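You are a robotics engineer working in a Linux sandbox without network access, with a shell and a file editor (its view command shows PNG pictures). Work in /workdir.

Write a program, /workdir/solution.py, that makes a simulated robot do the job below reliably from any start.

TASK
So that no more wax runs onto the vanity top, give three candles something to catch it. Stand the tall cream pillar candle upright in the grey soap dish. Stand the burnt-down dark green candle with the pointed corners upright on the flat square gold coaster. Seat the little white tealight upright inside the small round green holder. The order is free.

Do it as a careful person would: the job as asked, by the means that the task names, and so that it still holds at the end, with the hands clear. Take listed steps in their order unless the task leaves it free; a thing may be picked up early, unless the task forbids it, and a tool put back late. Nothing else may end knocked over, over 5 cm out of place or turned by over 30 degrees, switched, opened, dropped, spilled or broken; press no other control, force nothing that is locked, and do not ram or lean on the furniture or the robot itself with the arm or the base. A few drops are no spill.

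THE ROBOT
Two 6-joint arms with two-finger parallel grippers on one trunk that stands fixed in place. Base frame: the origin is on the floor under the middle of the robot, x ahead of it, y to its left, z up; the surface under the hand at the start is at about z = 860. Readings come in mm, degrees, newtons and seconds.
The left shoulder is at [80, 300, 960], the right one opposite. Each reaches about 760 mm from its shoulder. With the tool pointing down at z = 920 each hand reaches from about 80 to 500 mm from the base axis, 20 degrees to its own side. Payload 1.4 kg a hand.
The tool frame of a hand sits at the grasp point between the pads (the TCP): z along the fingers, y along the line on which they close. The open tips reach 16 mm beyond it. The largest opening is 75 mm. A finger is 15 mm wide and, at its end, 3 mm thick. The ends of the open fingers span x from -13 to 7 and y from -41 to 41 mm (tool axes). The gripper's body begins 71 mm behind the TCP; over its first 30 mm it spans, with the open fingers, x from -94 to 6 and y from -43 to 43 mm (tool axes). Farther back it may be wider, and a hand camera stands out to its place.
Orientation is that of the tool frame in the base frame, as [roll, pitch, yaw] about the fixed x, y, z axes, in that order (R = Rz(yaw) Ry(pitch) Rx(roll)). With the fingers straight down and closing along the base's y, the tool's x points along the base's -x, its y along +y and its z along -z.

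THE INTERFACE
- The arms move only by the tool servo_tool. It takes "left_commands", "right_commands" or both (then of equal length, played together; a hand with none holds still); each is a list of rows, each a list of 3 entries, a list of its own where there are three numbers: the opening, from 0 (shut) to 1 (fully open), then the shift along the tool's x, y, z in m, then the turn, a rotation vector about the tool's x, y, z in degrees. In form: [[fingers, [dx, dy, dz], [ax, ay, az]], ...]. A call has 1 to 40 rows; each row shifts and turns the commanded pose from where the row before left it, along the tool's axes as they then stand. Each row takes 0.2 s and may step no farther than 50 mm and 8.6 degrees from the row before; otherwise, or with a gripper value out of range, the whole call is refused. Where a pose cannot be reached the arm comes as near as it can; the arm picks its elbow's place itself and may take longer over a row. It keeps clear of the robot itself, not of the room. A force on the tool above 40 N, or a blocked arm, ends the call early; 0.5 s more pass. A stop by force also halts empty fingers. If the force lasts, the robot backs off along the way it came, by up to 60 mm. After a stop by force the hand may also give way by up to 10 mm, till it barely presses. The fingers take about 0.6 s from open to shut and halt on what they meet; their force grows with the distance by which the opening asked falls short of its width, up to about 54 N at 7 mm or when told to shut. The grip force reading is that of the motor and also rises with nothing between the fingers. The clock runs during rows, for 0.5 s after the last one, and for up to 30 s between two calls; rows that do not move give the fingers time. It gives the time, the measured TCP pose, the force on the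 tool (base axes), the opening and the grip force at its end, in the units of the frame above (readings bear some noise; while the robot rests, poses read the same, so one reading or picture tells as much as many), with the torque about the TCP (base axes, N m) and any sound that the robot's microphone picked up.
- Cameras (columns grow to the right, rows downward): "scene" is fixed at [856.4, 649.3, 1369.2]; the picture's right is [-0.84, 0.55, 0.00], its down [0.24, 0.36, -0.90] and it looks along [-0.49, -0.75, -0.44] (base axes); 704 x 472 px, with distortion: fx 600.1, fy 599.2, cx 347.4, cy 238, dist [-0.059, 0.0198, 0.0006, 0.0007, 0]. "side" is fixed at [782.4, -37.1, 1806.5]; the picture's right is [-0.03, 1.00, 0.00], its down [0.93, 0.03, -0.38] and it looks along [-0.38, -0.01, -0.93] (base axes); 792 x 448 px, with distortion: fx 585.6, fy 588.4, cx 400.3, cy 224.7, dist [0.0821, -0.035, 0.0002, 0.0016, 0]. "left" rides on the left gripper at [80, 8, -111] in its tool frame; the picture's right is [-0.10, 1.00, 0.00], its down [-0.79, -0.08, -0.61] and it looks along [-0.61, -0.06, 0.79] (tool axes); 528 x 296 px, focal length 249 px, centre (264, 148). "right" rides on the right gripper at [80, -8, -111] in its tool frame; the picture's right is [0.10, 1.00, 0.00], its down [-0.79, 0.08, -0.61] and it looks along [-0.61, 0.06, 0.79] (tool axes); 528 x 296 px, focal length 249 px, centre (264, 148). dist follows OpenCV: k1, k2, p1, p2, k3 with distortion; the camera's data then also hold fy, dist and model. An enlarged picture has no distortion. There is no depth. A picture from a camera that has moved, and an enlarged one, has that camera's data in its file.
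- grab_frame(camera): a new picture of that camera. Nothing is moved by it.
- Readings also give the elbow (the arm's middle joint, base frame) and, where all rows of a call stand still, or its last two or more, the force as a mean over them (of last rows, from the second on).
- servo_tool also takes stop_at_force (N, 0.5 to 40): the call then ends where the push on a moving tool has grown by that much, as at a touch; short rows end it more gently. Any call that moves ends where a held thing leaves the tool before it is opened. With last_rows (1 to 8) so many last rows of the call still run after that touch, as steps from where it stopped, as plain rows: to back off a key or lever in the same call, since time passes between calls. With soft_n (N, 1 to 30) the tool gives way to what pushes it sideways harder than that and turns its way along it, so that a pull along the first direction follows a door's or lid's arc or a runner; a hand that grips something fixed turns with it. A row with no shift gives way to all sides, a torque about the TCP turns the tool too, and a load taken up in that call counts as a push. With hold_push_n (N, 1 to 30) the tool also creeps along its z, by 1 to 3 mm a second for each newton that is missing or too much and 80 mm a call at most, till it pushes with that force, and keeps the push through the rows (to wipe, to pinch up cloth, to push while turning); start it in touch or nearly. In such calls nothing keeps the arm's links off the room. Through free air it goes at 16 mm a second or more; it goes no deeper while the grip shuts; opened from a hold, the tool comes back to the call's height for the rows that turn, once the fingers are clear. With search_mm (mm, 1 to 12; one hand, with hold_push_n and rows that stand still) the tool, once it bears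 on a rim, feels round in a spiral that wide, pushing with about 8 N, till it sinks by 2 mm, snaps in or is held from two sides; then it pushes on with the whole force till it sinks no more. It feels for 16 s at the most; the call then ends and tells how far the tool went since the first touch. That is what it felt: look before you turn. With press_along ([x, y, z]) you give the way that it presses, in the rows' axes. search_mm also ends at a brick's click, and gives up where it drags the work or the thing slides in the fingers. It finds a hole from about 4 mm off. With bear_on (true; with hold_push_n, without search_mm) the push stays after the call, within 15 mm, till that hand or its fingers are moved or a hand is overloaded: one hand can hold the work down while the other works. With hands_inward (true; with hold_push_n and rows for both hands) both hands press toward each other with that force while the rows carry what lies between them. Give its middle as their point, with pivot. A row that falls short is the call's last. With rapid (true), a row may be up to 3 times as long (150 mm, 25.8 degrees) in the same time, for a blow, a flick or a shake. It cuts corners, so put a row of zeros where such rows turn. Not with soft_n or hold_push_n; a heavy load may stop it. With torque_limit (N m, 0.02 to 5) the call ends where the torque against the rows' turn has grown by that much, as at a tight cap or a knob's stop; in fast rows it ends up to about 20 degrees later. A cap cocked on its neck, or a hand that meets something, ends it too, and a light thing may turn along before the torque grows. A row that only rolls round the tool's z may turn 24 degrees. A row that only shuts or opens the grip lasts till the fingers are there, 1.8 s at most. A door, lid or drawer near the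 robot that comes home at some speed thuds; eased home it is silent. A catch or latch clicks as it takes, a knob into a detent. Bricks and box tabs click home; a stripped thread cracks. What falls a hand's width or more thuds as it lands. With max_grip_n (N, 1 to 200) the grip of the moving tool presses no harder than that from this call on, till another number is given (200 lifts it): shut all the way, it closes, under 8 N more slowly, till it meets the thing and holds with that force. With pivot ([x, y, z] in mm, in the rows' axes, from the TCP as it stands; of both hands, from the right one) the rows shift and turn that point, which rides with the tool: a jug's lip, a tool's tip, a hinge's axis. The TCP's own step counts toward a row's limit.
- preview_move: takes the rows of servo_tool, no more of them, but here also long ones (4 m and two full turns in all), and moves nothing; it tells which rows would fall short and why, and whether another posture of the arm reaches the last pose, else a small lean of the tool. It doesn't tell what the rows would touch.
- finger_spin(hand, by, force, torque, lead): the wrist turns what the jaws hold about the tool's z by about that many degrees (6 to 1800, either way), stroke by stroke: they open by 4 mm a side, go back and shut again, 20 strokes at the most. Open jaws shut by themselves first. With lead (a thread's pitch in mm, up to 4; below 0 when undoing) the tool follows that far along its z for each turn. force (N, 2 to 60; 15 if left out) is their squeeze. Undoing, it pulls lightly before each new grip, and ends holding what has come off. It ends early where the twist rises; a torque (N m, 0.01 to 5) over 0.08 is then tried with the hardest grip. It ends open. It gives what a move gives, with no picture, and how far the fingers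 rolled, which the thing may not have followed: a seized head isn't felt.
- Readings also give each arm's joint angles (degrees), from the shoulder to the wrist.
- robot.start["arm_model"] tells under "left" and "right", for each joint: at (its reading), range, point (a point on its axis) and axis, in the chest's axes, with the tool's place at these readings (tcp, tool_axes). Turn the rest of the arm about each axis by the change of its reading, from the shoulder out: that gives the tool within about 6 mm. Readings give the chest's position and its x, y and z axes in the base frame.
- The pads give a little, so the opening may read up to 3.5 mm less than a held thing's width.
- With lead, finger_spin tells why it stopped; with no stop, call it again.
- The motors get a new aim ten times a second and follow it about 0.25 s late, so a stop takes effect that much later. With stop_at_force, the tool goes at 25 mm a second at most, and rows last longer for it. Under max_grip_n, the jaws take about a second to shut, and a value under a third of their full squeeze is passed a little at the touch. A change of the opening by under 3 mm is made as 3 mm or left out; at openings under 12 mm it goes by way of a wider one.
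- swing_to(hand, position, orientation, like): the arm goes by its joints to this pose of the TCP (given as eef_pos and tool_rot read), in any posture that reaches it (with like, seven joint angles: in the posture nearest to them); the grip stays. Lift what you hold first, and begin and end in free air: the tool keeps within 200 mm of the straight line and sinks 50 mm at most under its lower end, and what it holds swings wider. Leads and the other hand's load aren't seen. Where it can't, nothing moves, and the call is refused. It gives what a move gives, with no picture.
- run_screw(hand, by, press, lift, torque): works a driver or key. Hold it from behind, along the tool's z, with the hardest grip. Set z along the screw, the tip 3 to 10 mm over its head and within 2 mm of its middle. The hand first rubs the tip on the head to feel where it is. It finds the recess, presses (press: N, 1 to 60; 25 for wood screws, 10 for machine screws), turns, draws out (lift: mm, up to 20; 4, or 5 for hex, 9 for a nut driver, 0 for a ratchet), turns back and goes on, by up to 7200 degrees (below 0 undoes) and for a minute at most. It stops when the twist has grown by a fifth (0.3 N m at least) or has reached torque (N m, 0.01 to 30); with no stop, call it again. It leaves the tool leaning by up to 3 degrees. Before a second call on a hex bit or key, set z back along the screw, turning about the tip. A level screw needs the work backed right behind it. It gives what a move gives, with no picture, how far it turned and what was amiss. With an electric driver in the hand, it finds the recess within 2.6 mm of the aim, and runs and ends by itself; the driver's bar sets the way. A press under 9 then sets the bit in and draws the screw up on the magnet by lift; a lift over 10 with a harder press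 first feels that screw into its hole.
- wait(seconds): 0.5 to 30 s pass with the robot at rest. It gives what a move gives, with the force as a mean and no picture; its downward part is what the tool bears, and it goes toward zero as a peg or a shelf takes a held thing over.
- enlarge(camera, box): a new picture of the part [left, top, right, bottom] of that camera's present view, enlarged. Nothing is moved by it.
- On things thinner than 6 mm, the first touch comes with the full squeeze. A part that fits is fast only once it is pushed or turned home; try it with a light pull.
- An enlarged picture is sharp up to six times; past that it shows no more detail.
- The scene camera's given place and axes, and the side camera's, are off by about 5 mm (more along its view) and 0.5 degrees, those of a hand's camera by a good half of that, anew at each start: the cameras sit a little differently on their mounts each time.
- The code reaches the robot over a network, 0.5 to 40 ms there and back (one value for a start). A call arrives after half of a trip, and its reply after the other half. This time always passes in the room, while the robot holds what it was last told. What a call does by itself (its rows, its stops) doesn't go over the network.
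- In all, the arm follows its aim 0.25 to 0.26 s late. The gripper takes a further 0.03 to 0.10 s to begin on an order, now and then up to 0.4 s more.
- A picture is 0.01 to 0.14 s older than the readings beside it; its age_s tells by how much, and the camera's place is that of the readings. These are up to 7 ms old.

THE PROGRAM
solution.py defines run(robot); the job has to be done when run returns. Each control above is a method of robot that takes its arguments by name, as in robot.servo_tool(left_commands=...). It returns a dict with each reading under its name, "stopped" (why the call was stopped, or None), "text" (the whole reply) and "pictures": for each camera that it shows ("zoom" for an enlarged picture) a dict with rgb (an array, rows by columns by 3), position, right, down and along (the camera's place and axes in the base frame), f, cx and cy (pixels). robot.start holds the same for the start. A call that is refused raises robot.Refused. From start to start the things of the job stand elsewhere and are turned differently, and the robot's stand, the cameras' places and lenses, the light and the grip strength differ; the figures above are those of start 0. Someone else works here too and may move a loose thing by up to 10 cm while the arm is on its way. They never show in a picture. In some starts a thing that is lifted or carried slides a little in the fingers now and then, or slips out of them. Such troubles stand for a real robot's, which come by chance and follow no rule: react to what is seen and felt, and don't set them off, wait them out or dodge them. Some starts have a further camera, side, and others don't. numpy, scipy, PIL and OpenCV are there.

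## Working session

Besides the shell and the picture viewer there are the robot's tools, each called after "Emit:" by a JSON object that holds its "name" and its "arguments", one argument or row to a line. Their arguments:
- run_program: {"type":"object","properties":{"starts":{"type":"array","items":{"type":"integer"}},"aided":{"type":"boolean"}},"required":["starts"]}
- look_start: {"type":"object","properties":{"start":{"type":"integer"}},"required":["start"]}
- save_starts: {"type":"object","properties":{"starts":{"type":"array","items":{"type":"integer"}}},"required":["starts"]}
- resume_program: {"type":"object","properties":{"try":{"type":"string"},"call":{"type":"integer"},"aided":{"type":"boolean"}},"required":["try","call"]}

Start 0 reads:
clock: 0.0
left_eef_pos: [398.1, 299.8, 886.4]
left_tool_rot: [179.6, 0.2, 179.5]
left_contact_force: [-0.9, 1.1, 0.3]
left_ft_torque: [-0.01, -0.01, 0.0]
left_finger_gap: 75.0
left_finger_force: 0.1
left_joint angles: [0.3, 26.6, 0.0, 93.0, 60.1, 90.4, -0.2]
left_elbow: [198.0, 298.9, 1196.1]
right_eef_pos: [398.2, -302.8, 885.1]
right_tool_rot: [-179.7, 0.2, 179.9]
right_contact_force: [-0.5, 0.3, 0.0]
right_ft_torque: [-0.02, -0.01, -0.01]
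right_finger_gap: 75.0
right_finger_force: 0.1
right_joint angles: [-0.3, 26.7, 0.0, 93.2, 59.8, 90.3, -0.2]
right_elbow: [199.0, -301.2, 1196.1]
chest position: [-0.0, 0.1, 960.0]
chest axes: [[1.0, 0.0, 0.0], [0.0, 1.0, 0.0], [0.0, 0.0, 1.0]]
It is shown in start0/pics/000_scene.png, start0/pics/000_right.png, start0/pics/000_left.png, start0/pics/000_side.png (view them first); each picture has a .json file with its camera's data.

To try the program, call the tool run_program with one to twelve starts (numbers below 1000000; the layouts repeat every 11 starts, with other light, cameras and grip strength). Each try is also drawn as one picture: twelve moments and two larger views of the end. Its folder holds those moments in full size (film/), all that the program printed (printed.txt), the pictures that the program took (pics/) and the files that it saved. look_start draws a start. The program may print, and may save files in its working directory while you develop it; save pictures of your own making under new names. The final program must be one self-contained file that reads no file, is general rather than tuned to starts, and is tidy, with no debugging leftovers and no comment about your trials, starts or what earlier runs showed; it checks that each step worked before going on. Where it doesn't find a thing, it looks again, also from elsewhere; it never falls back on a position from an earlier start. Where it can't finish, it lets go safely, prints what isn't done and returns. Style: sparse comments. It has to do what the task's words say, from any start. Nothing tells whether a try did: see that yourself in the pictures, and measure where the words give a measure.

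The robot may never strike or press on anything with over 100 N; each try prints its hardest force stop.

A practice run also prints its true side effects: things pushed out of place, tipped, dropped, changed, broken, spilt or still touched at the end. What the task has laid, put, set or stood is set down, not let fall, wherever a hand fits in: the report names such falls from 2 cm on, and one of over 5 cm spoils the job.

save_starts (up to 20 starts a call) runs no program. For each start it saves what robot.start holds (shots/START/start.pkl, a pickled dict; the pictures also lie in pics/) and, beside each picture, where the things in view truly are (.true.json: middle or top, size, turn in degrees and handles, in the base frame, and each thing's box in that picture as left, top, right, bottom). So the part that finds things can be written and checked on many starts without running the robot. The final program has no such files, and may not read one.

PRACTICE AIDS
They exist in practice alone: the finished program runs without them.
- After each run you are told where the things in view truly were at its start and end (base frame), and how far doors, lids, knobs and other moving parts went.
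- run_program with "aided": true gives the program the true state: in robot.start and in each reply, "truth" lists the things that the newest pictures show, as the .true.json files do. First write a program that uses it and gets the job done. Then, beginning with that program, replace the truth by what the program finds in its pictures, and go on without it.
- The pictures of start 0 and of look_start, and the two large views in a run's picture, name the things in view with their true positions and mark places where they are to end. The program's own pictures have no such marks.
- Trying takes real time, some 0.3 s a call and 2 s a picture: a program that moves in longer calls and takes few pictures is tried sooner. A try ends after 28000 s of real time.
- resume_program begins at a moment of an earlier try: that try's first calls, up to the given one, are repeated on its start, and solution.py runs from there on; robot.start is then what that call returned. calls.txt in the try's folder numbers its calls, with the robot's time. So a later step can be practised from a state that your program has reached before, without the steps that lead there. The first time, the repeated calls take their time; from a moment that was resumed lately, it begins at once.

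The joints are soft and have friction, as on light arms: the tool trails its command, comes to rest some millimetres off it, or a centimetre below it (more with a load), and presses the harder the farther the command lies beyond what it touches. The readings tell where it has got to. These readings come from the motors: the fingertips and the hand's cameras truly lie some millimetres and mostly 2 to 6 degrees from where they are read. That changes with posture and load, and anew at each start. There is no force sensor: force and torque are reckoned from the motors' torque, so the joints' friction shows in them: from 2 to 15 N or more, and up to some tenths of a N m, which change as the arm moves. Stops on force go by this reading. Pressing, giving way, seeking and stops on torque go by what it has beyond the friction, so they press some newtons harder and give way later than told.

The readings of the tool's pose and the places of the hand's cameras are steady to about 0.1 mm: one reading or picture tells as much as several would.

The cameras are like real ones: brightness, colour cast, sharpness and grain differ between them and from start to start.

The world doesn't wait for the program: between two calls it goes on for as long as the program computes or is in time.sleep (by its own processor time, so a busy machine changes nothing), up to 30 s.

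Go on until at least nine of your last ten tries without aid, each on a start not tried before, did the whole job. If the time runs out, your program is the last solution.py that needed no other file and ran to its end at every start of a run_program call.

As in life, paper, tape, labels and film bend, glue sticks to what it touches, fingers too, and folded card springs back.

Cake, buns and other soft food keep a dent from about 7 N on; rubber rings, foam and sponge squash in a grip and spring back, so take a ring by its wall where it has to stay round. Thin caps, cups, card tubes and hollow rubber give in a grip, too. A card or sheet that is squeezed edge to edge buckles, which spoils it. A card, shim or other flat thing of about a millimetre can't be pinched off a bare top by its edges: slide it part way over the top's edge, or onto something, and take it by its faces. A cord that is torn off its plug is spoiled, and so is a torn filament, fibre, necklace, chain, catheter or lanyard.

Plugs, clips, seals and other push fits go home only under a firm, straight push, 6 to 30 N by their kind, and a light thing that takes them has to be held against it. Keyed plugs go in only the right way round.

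```bash
cd /workdir; ls -laR . | head -60; cat start0/pics/*.json; nproc; python3 -V; pip list 2>/dev/null
```

```text
.:
total 16
drwxr-xr-x  4 agent agent 4096 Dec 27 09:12 .
drwxr-xr-x 22 root  root  4096 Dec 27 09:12 ..
drwxr-xr-x  2 agent agent 4096 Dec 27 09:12 pics
drwxr-xr-x  3 agent agent 4096 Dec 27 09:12 start0

./pics:
total 8
drwxr-xr-x 2 agent agent 4096 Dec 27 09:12 .
drwxr-xr-x 4 agent agent 4096 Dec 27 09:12 ..

./start0:
total 12
drwxr-xr-x 3 agent agent 4096 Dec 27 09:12 .
drwxr-xr-x 4 agent agent 4096 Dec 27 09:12 ..
drwxr-xr-x 2 agent agent 4096 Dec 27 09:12 pics

./start0/pics:
total 1304
drwxr-xr-x 2 agent agent   4096 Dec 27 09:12 .
drwxr-xr-x 3 agent agent   4096 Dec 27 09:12 ..
-rw-r--r-- 1 agent agent    195 Jan  1  1970 000_left.json
-rw-r--r-- 1 agent agent 200842 Jan  1  1970 000_left.png
-rw-r--r-- 1 agent agent    195 Jan  1  1970 000_right.json
-rw-r--r-- 1 agent agent 218308 Jan  1  1970 000_right.png
-rw-r--r-- 1 agent agent    273 Jan  1  1970 000_scene.json
-rw-r--r-- 1 agent agent 456425 Jan  1  1970 000_scene.png
-rw-r--r-- 1 agent agent    273 Jan  1  1970 000_side.json
-rw-r--r-- 1 agent agent 423147 Jan  1  1970 000_side.png
{"position": [318.3, 307.2, 996.6], "right": [0.1052, 0.9944, 0.0091], "down": [0.784, -0.0885, 0.6145], "along": [0.6118, -0.0575, -0.7889], "f": 249.1, "cx": 264.0, "cy": 148.0, "age_s": 0.046}{"position": [317.0, -309.7, 995.4], "right": [-0.097, 0.9952, -0.0047], "down": [0.7848, 0.0794, 0.6147], "along": [0.6122, 0.056, -0.7888], "f": 249.1, "cx": 264.0, "cy": 148.0, "age_s": 0.036}{"position": [856.4, 649.3, 1369.2], "right": [-0.8356, 0.5494, 0.0], "down": [0.2399, 0.3648, -0.8996], "along": [-0.4942, -0.7517, -0.4366], "f": 600.1, "cx": 347.4, "cy": 238.0, "fy": 599.2, "dist": [-0.059, 0.0198, 0.0006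, 0.0007, 0], "model": "radial", "age_s": 0.117}{"position": [782.4, -37.1, 1806.5], "right": [-0.0343, 0.9994, 0.0], "down": [0.9259, 0.0317, -0.3763], "along": [-0.3761, -0.0129, -0.9265], "f": 585.6, "cx": 400.3, "cy": 224.7, "fy": 588.4, "dist": [0.0821, -0.035, 0.0002, 0.0016, 0], "model": "radial", "age_s": 0.083}2
Python 3.13.15
```

View /workdir/start0/pics/000_scene.png

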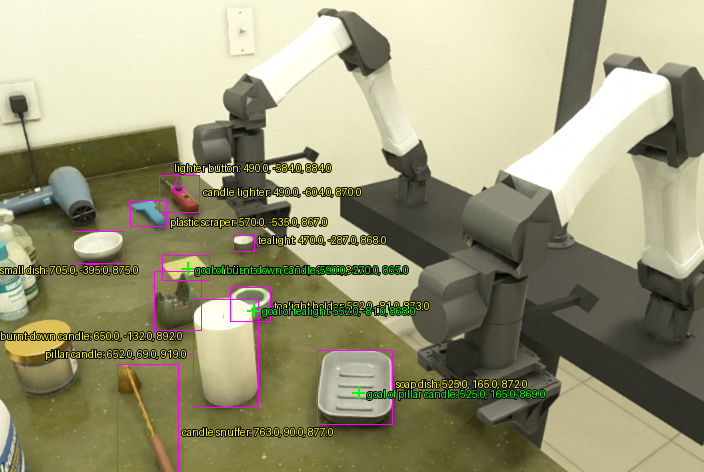

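View /workdir/start0/pics/000_right.png

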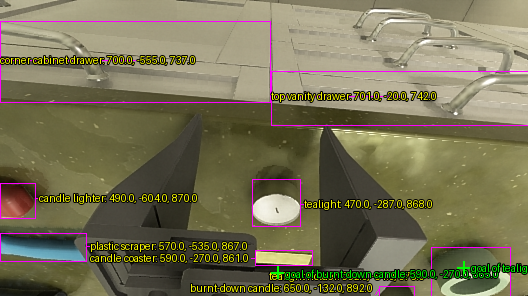

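View /workdir/start0/pics/000_left.png

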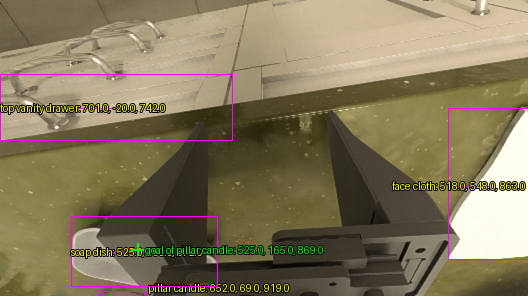

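View /workdir/start0/pics/000_side.png

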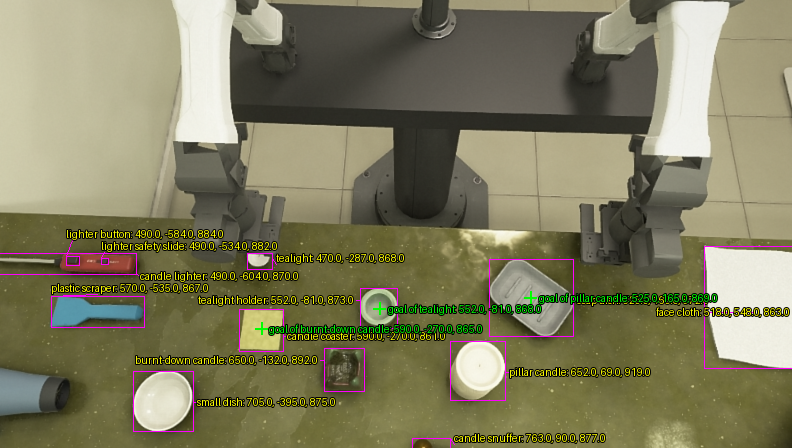

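Emit:
{"name": "save_starts", "arguments": {
  "starts": [0,1,2,3,4,5,6,7,8,9,10,11,12,13,14,15,16,17,18,19]
}}

```text
shots/0: start.pkl, pics/000_scene.true.json, pics/000_right.true.json, pics/000_left.true.json, pics/000_side.true.json
shots/1: start.pkl, pics/000_scene.true.json, pics/000_right.true.json, pics/000_left.true.json, pics/000_side.true.json
shots/2: start.pkl, pics/000_scene.true.json, pics/000_right.true.json, pics/000_left.true.json, pics/000_side.true.json
shots/3: start.pkl, pics/000_scene.true.json, pics/000_right.true.json, pics/000_left.true.json, pics/000_side.true.json
shots/4: start.pkl, pics/000_scene.true.json, pics/000_right.true.json, pics/000_left.true.json, pics/000_side.true.json
shots/5: start.pkl, pics/000_scene.true.json, pics/000_right.true.json, pics/000_left.true.json, pics/000_side.true.json
shots/6: start.pkl, pics/000_scene.true.json, pics/000_right.true.json, pics/000_left.true.json, pics/000_side.true.json
shots/7: start.pkl, pics/000_scene.true.json, pics/000_right.true.json, pics/000_left.true.json, pics/000_side.true.json
shots/8: start.pkl, pics/000_scene.true.json, pics/000_right.true.json, pics/000_left.true.json, pics/000_side.true.json
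shots/9: start.pkl, pics/000_scene.true.json, pics/000_right.true.json, pics/000_left.true.json, pics/000_side.true.json
shots/10: start.pkl, pics/000_scene.true.json, pics/000_right.true.json, pics/000_left.true.json, pics/000_side.true.json
shots/11: start.pkl, pics/000_scene.true.json, pics/000_right.true.json, pics/000_left.true.json, pics/000_side.true.json
shots/12: start.pkl, pics/000_scene.true.json, pics/000_right.true.json, pics/000_left.true.json, pics/000_side.true.json
shots/13: start.pkl, pics/000_scene.true.json, pics/000_right.true.json, pics/000_left.true.json, pics/000_side.true.json
shots/14: start.pkl, pics/000_scene.true.json, pics/000_right.true.json, pics/000_left.true.json, pics/000_side.true.json
shots/15: start.pkl, pics/000_scene.true.json, pics/000_right.true.json, pics/000_left.true.json, pics/000_side.true.json
shots/16: start.pkl, pics/000_scene.true.json, pics/000_right.true.json, pics/000_left.true.json, pics/000_side.true.json
shots/17: start.pkl, pics/000_scene.true.json, pics/000_right.true.json, pics/000_left.true.json, pics/000_side.true.json
shots/18: start.pkl, pics/000_scene.true.json, pics/000_right.true.json, pics/000_left.true.json, pics/000_side.true.json
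shots/19: start.pkl, pics/000_scene.true.json, pics/000_right.true.json, pics/000_left.true.json, pics/000_side.true.json
```

```bash
cd /workdir; ls -R shots/0; cat shots/0/pics/000_side.true.json; echo; cat shots/0/pics/000_scene.true.json; python3 -c "
import pickle
d=pickle.load(open('shots/0/start.pkl','rb'))
for k,v in d.items():
    if k=='pictures':
        for c,p in v.items(): print(c,{a:(b if a!='rgb' else b.shape) for a,b in p.items()})
    else: print(k,repr(v))
"; python3 -c "import numpy,scipy,cv2,PIL;print(numpy.__version__,scipy.__version__,cv2.__version__,PIL.__version__)"; python3 -c "import matplotlib"; python3 -c "import torch"; python3 -c "import sklearn"; free -g; which gcc g++ cc
```

```text
shots/0:
pics
start.pkl

shots/0/pics:
000_left.json
000_left.png
000_left.true.json
000_right.json
000_right.png
000_right.true.json
000_scene.json
000_scene.png
000_scene.true.json
000_side.json
000_side.png
000_side.true.json
{"time_s": 0.0, "things": [{"name": "pillar candle", "centre": [652.0, 69.0, 919.0], "size": [68.0, 68.0, 119.0], "yaw": 171.0, "tilt": 0, "foot_top_z": [860.0, 979.0], "box": [450, 341, 505, 400]}, {"name": "soap dish", "centre": [525.0, 165.0, 872.0], "size": [125.0, 90.0, 24.0], "yaw": 53.0, "tilt": 0, "foot_top_z": [860.0, 884.0], "box": [489, 259, 573, 336]}, {"name": "burnt-down candle", "centre": [650.0, -132.0, 892.0], "size": [63.0, 60.0, 64.0], "yaw": -90.0, "tilt": 0, "foot_top_z": [860.0, 924.0], "box": [324, 348, 364, 391]}, {"name": "candle coaster", "centre": [590.0, -270.0, 861.0], "size": [64.0, 64.0, 2.0], "yaw": -90.0, "tilt": 0, "foot_top_z": [860.0, 862.0], "box": [239, 309, 283, 351]}, {"name": "tealight", "centre": [470.0, -287.0, 868.0], "size": [38.0, 38.0, 17.0], "yaw": 102.0, "tilt": 0, "foot_top_z": [860.0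, 877.0], "box": [247, 253, 272, 269]}, {"name": "tealight holder", "top": [552.0, -81.0, 868.0], "size": [42.0, 42.0], "yaw": 137.0}, {"name": "lighter safety slide", "centre": [490.0, -534.0, 882.0], "handles": [[490.0, -534.0, 882.0]], "moves": "slides", "axis": [0.0, -1.0, 0.0], "now": 0.0, "shut_open": [0.0, 10.0], "box": [101, 258, 108, 264]}, {"name": "tealight holder", "centre": [552.0, -81.0, 873.0], "size": [60.0, 58.0, 26.0], "yaw": 137.0, "tilt": 0, "foot_top_z": [860.0, 886.0], "box": [360, 288, 397, 328]}, {"name": "candle lighter", "centre": [490.0, -604.0, 870.0], "size": [223.0, 28.0, 20.0], "yaw": -90.0, "tilt": 0, "foot_top_z": [860.0, 880.0], "box": [-3, 253, 136, 274]}, {"name": "face cloth", "centre": [518.0, 548.0, 863.0], "corners": [[610.0, 638.0, 863.0], [425.0, 645.0, 863.0], [419.0, 461.0, 864.0], [605.0, 454.0, 863.0]], "top_z": 865.0, "own_corners": [[425.0, 645.0, 863.0], [419.0, 461.0, 864.0], [605.0, 454.0, 863.0], [610.0, 638.0, 863.0]], "lies_open": 1.0, "box": [704, 246, 807, 368]}, {"name": "plastic scraper", "centre": [570.0, -535.0, 867.0], "size": [140.0, 50.0, 14.0], "yaw": -90.0, "tilt": 0, "foot_top_z": [860.0, 874.0], "box": [51, 296, 144, 327]}, {"name": "lighter button", "centre": [490.0, -584.0, 884.0], "handles": [[490.0, -584.0, 888.0]], "moves": "slides", "axis": [0.0, 0.0, -1.0], "now": -0.0, "shut_open": [0.0, 5.0], "box": [66, 256, 79, 265]}, {"name": "small dish", "centre": [705.0, -395.0, 875.0], "size": [85.0, 83.0, 30.0], "yaw": -90.0, "tilt": 0, "foot_top_z": [860.0, 890.0], "box": [133, 371, 193, 431]}, {"name": "corner cabinet drawer", "centre": [700.0, -555.0, 737.0], "handles": [[388.0, -555.0, 756.0]], "moves": "slides", "axis": [-1.0, 0.0, 0.0], "now": 0.0, "shut_open": [0.0, 615.0]}, {"name": "candle snuffer",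 "centre": [763.0, 90.0, 877.0], "size": [221.0, 30.0, 36.0], "yaw": 88.0, "tilt": 0, "foot_top_z": [859.0, 896.0], "box": [412, 438, 450, 450]}, {"name": "top vanity drawer", "centre": [701.0, -20.0, 742.0], "handles": [[388.0, -20.0, 760.0]], "moves": "slides", "axis": [-1.0, 0.0, 0.0], "now": 0.0, "shut_open": [0.0, 615.0]}]}
{"time_s": 0.0, "things": [{"name": "pillar candle", "centre": [652.0, 69.0, 919.0], "size": [68.0, 68.0, 119.0], "yaw": 171.0, "tilt": 0, "foot_top_z": [860.0, 979.0], "box": [193, 299, 258, 407]}, {"name": "soap dish", "centre": [525.0, 165.0, 872.0], "size": [125.0, 90.0, 24.0], "yaw": 53.0, "tilt": 0, "foot_top_z": [860.0, 884.0], "box": [317, 350, 392, 424]}, {"name": "burnt-down candle", "centre": [650.0, -132.0, 892.0], "size": [63.0, 60.0, 64.0], "yaw": -90.0, "tilt": 0, "foot_top_z": [860.0, 924.0], "box": [154, 271, 201, 330]}, {"name": "candle coaster", "centre": [590.0, -270.0, 861.0], "size": [64.0, 64.0, 2.0], "yaw": -90.0, "tilt": 0, "foot_top_z": [860.0, 862.0], "box": [162, 255, 209, 280]}, {"name": "tealight", "centre": [470.0, -287.0, 868.0], "size": [38.0, 38.0, 17.0], "yaw": 102.0, "tilt": 0, "foot_top_z": [860.0, 877.0], "box": [233, 235, 254, 251]}, {"name": "tealight holder", "top": [552.0, -81.0, 868.0], "size": [42.0, 42.0], "yaw": 137.0}, {"name": "lighter safety slide", "centre": [490.0, -534.0, 882.0], "handles": [[490.0, -534.0, 882.0]], "moves": "slides", "axis": [0.0, -1.0, 0.0], "now": 0.0, "shut_open": [0.0, 10.0]}, {"name": "tealight holder", "centre": [552.0, -81.0, 873.0], "size": [60.0, 58.0, 26.0], "yaw": 137.0, "tilt": 0, "foot_top_z": [860.0, 886.0], "box": [230, 287, 270, 321]}, {"name": "candle lighter", "centre": [490.0, -604.0, 870.0], "size": [223.0, 28.0, 20.0], "yaw": -90.0, "tilt": 0, "foot_top_z":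 [860.0, 880.0], "box": [159, 175, 199, 212]}, {"name": "face cloth", "centre": [518.0, 548.0, 863.0], "corners": [[610.0, 638.0, 863.0], [425.0, 645.0, 863.0], [419.0, 461.0, 864.0], [605.0, 454.0, 863.0]], "top_z": 865.0, "own_corners": [[425.0, 645.0, 863.0], [419.0, 461.0, 864.0], [605.0, 454.0, 863.0], [610.0, 638.0, 863.0]], "lies_open": 1.0}, {"name": "plastic scraper", "centre": [570.0, -535.0, 867.0], "size": [140.0, 50.0, 14.0], "yaw": -90.0, "tilt": 0, "foot_top_z": [860.0, 874.0], "box": [130, 200, 166, 226]}, {"name": "lighter button", "centre": [490.0, -584.0, 884.0], "handles": [[490.0, -584.0, 888.0]], "moves": "slides", "axis": [0.0, 0.0, -1.0], "now": -0.0, "shut_open": [0.0, 5.0], "box": [174, 186, 182, 192]}, {"name": "small dish", "centre": [705.0, -395.0, 875.0], "size": [85.0, 83.0, 30.0], "yaw": -90.0, "tilt": 0, "foot_top_z": [860.0, 890.0], "box": [73, 231, 123, 263]}, {"name": "corner cabinet drawer", "centre": [700.0, -555.0, 737.0], "handles": [[388.0, -555.0, 756.0]], "moves": "slides", "axis": [-1.0, 0.0, 0.0], "now": 0.0, "shut_open": [0.0, 615.0]}, {"name": "candle snuffer", "centre": [763.0, 90.0, 877.0], "size": [221.0, 30.0, 36.0], "yaw": 88.0, "tilt": 0, "foot_top_z": [859.0, 896.0], "box": [117, 364, 178, 481]}, {"name": "top vanity drawer", "centre": [701.0, -20.0, 742.0], "handles": [[388.0, -20.0, 760.0]], "moves": "slides", "axis": [-1.0, 0.0, 0.0], "now": 0.0, "shut_open": [0.0, 615.0]}]}stopped None
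text 'clock: 0.0\nleft_eef_pos: [398.1, 299.8, 886.4]\nleft_tool_rot: [179.6, 0.2, 179.5]\nleft_contact_force: [-0.9, 1.1, 0.3]\nleft_ft_torque: [-0.01, -0.01, 0.0]\nleft_finger_gap: 75.0\nleft_finger_force: 0.1\nleft_joint angles: [0.3, 26.6, 0.0, 93.0, 60.1, 90.4, -0.2]\nleft_elbow: [198.0, 298.9, 1196.1]\nright_eef_pos: [398.2, -302.8, 885.1]\nright_tool_rot: [-179.7, 0.2, 179.9]\nright_contact_force: [-0.5, 0.3, 0.0]\nright_ft_torque: [-0.02, -0.01, -0.01]\nright_finger_gap: 75.0\nright_finger_force: 0.1\nright_joint angles: [-0.3, 26.7, 0.0, 93.2, 59.8, 90.3, -0.2]\nright_elbow: [199.0, -301.2, 1196.1]\nchest position: [-0.0, 0.1, 960.0]\nchest axes: [[1.0, 0.0, 0.0], [0.0, 1.0, 0.0], [0.0, 0.0, 1.0]]'
clock 0.0
left_eef_pos [398.1, 299.8, 886.4]
left_tool_rot [179.6, 0.2, 179.5]
left_contact_force [-0.9, 1.1, 0.3]
left_ft_torque [-0.01, -0.01, 0.0]
left_finger_gap 75.0
left_finger_force 0.1
left_joint angles [0.3, 26.6, 0.0, 93.0, 60.1, 90.4, -0.2]
left_elbow [198.0, 298.9, 1196.1]
right_eef_pos [398.2, -302.8, 885.1]
right_tool_rot [-179.7, 0.2, 179.9]
right_contact_force [-0.5, 0.3, 0.0]
right_ft_torque [-0.02, -0.01, -0.01]
right_finger_gap 75.0
right_finger_force 0.1
right_joint angles [-0.3, 26.7, 0.0, 93.2, 59.8, 90.3, -0.2]
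right_elbow [199.0, -301.2, 1196.1]
chest position [-0.0, 0.1, 960.0]
chest axes [[1.0, 0.0, 0.0], [0.0, 1.0, 0.0], [0.0, 0.0, 1.0]]
scene {'position': array([ 856.4,  649.3, 1369.2]), 'right': array([-0.8356,  0.5494,  0.    ]), 'down': array([ 0.2399,  0.3648, -0.8996]), 'along': array([-0.4942, -0.7517, -0.4366]), 'f': 600.1, 'cx': 347.4, 'cy': 238.0, 'fy': 599.2, 'dist': array([-0.059 ,  0.0198,  0.0006,  0.0007,  0.    ]), 'model': 'radial', 'age_s': 0.117, 'rgb': (472, 704, 3)}
right {'position': array([ 317. , -309.7,  995.4]), 'right': array([-0.097 ,  0.9952, -0.0047]), 'down': array([0.7848, 0.0794, 0.6147]), 'along': array([ 0.6122,  0.056 , -0.7888]), 'f': 249.1, 'cx': 264.0, 'cy': 148.0, 'age_s': 0.036, 'rgb': (296, 528, 3)}
left {'position': array([318.3, 307.2, 996.6]), 'right': array([0.1052, 0.9944, 0.0091]), 'down': array([ 0.784 , -0.0885,  0.6145]), 'along': array([ 0.6118, -0.0575, -0.7889]), 'f': 249.1, 'cx': 264.0, 'cy': 148.0, 'age_s': 0.046, 'rgb': (296, 528, 3)}
side {'position': array([ 782.4,  -37.1, 1806.5]), 'right': array([-0.0343,  0.9994,  0.    ]), 'down': array([ 0.9259,  0.0317, -0.3763]), 'along': array([-0.3761, -0.0129, -0.9265]), 'f': 585.6, 'cx': 400.3, 'cy': 224.7, 'fy': 588.4, 'dist': array([ 0.0821, -0.035 ,  0.0002,  0.0016,  0.    ]), 'model': 'radial', 'age_s': 0.083, 'rgb': (448, 792, 3)}
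arm_model {'left': {'at': [0.28, 26.64, 0.0, 93.04, 60.1, 90.43, -0.2], 'range': [[-148.0, 173.0], [-88.0, 118.0], [0.0, 0.0], [2.0, 175.0], [-88.0, 88.0], [2.0, 178.0], [-118.0, 118.0]], 'point': [[60.0, 300.0, -40.9], [80.0, 299.9, 0.0], [80.0, 299.9, 0.0], [198.4, 299.3, 236.0], [440.9, 298.1, 166.8], [480.7, 298.0, 93.0], [441.4, 298.4, 57.5]], 'axis': [[0.0, 0.0, -1.0], [0.0049, 1.0, 0.0], [0.0, 0.0, 0.0], [0.0049, 1.0, 0.0], [0.0049, 1.0, 0.0], [1.0, -0.0049, 0.004], [-0.004, -0.0075, 1.0]], 'slides': [False, False, False, False, False, False, False], 'tcp': [397.9, 299.8, -73.6], 'tool_axes': [[-1.0, 0.0083, -0.0039], [0.0083, 0.9999, 0.0075], [0.004, 0.0075, -1.0]]}, 'right': {'at': [-0.3, 26.72, 0.0, 93.22, 59.84, 90.32, -0.23], 'range': [[-148.0, 173.0], [-88.0, 118.0], [0.0, 0.0], [2.0, 175.0], [-88.0, 88.0], [2.0, 178.0], [-118.0, 118.0]], 'point': [[60.0, -300.0, -40.9], [80.0, -300.1, 0.0], [80.0, -300.1, 0.0], [198.7, -300.7, 235.8], [441.0, -301.9, 165.5], [480.7, -302.2, 91.7], [441.4, -302.2, 56.2]], 'axis': [[0.0, 0.0, 1.0], [0.0052, 1.0, 0.0], [0.0, 0.0, 0.0], [0.0052, 1.0, 0.0], [0.0052, 1.0, 0.0], [-1.0, 0.0052, -0.004], [0.0039, -0.0055, -1.0]], 'slides': [False, False, False, False, False, False, False], 'tcp': [397.9, -302.8, -74.9], 'tool_axes': [[-1.0, 0.0011, -0.004], [0.0011, 1.0, -0.0055], [0.0039, -0.0055, -1.0]]}}
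2.3.5 1.16.1 4.12.0 12.3.0
               total        used        free      shared  buff/cache   available
Mem:               3           0           3           0           0           3
Swap:              0           0           0Traceback (most recent call last):
  File "<string>", line 1, in <module>
    import matplotlib
ModuleNotFoundError: No module named 'matplotlib'
Traceback (most recent call last):
  File "<string>", line 1, in <module>
    import torch
ModuleNotFoundError: No module named 'torch'
Traceback (most recent call last):
  File "<string>", line 1, in <module>
    import sklearn
ModuleNotFoundError: No module named 'sklearn'
which: no gcc in (/usr/local/sbin:/usr/local/bin:/usr/sbin:/usr/bin:/sbin:/bin)
which: no g++ in (/usr/local/sbin:/usr/local/bin:/usr/sbin:/usr/bin:/sbin:/bin)
which: no cc in (/usr/local/sbin:/usr/local/bin:/usr/sbin:/usr/bin:/sbin:/bin)
```

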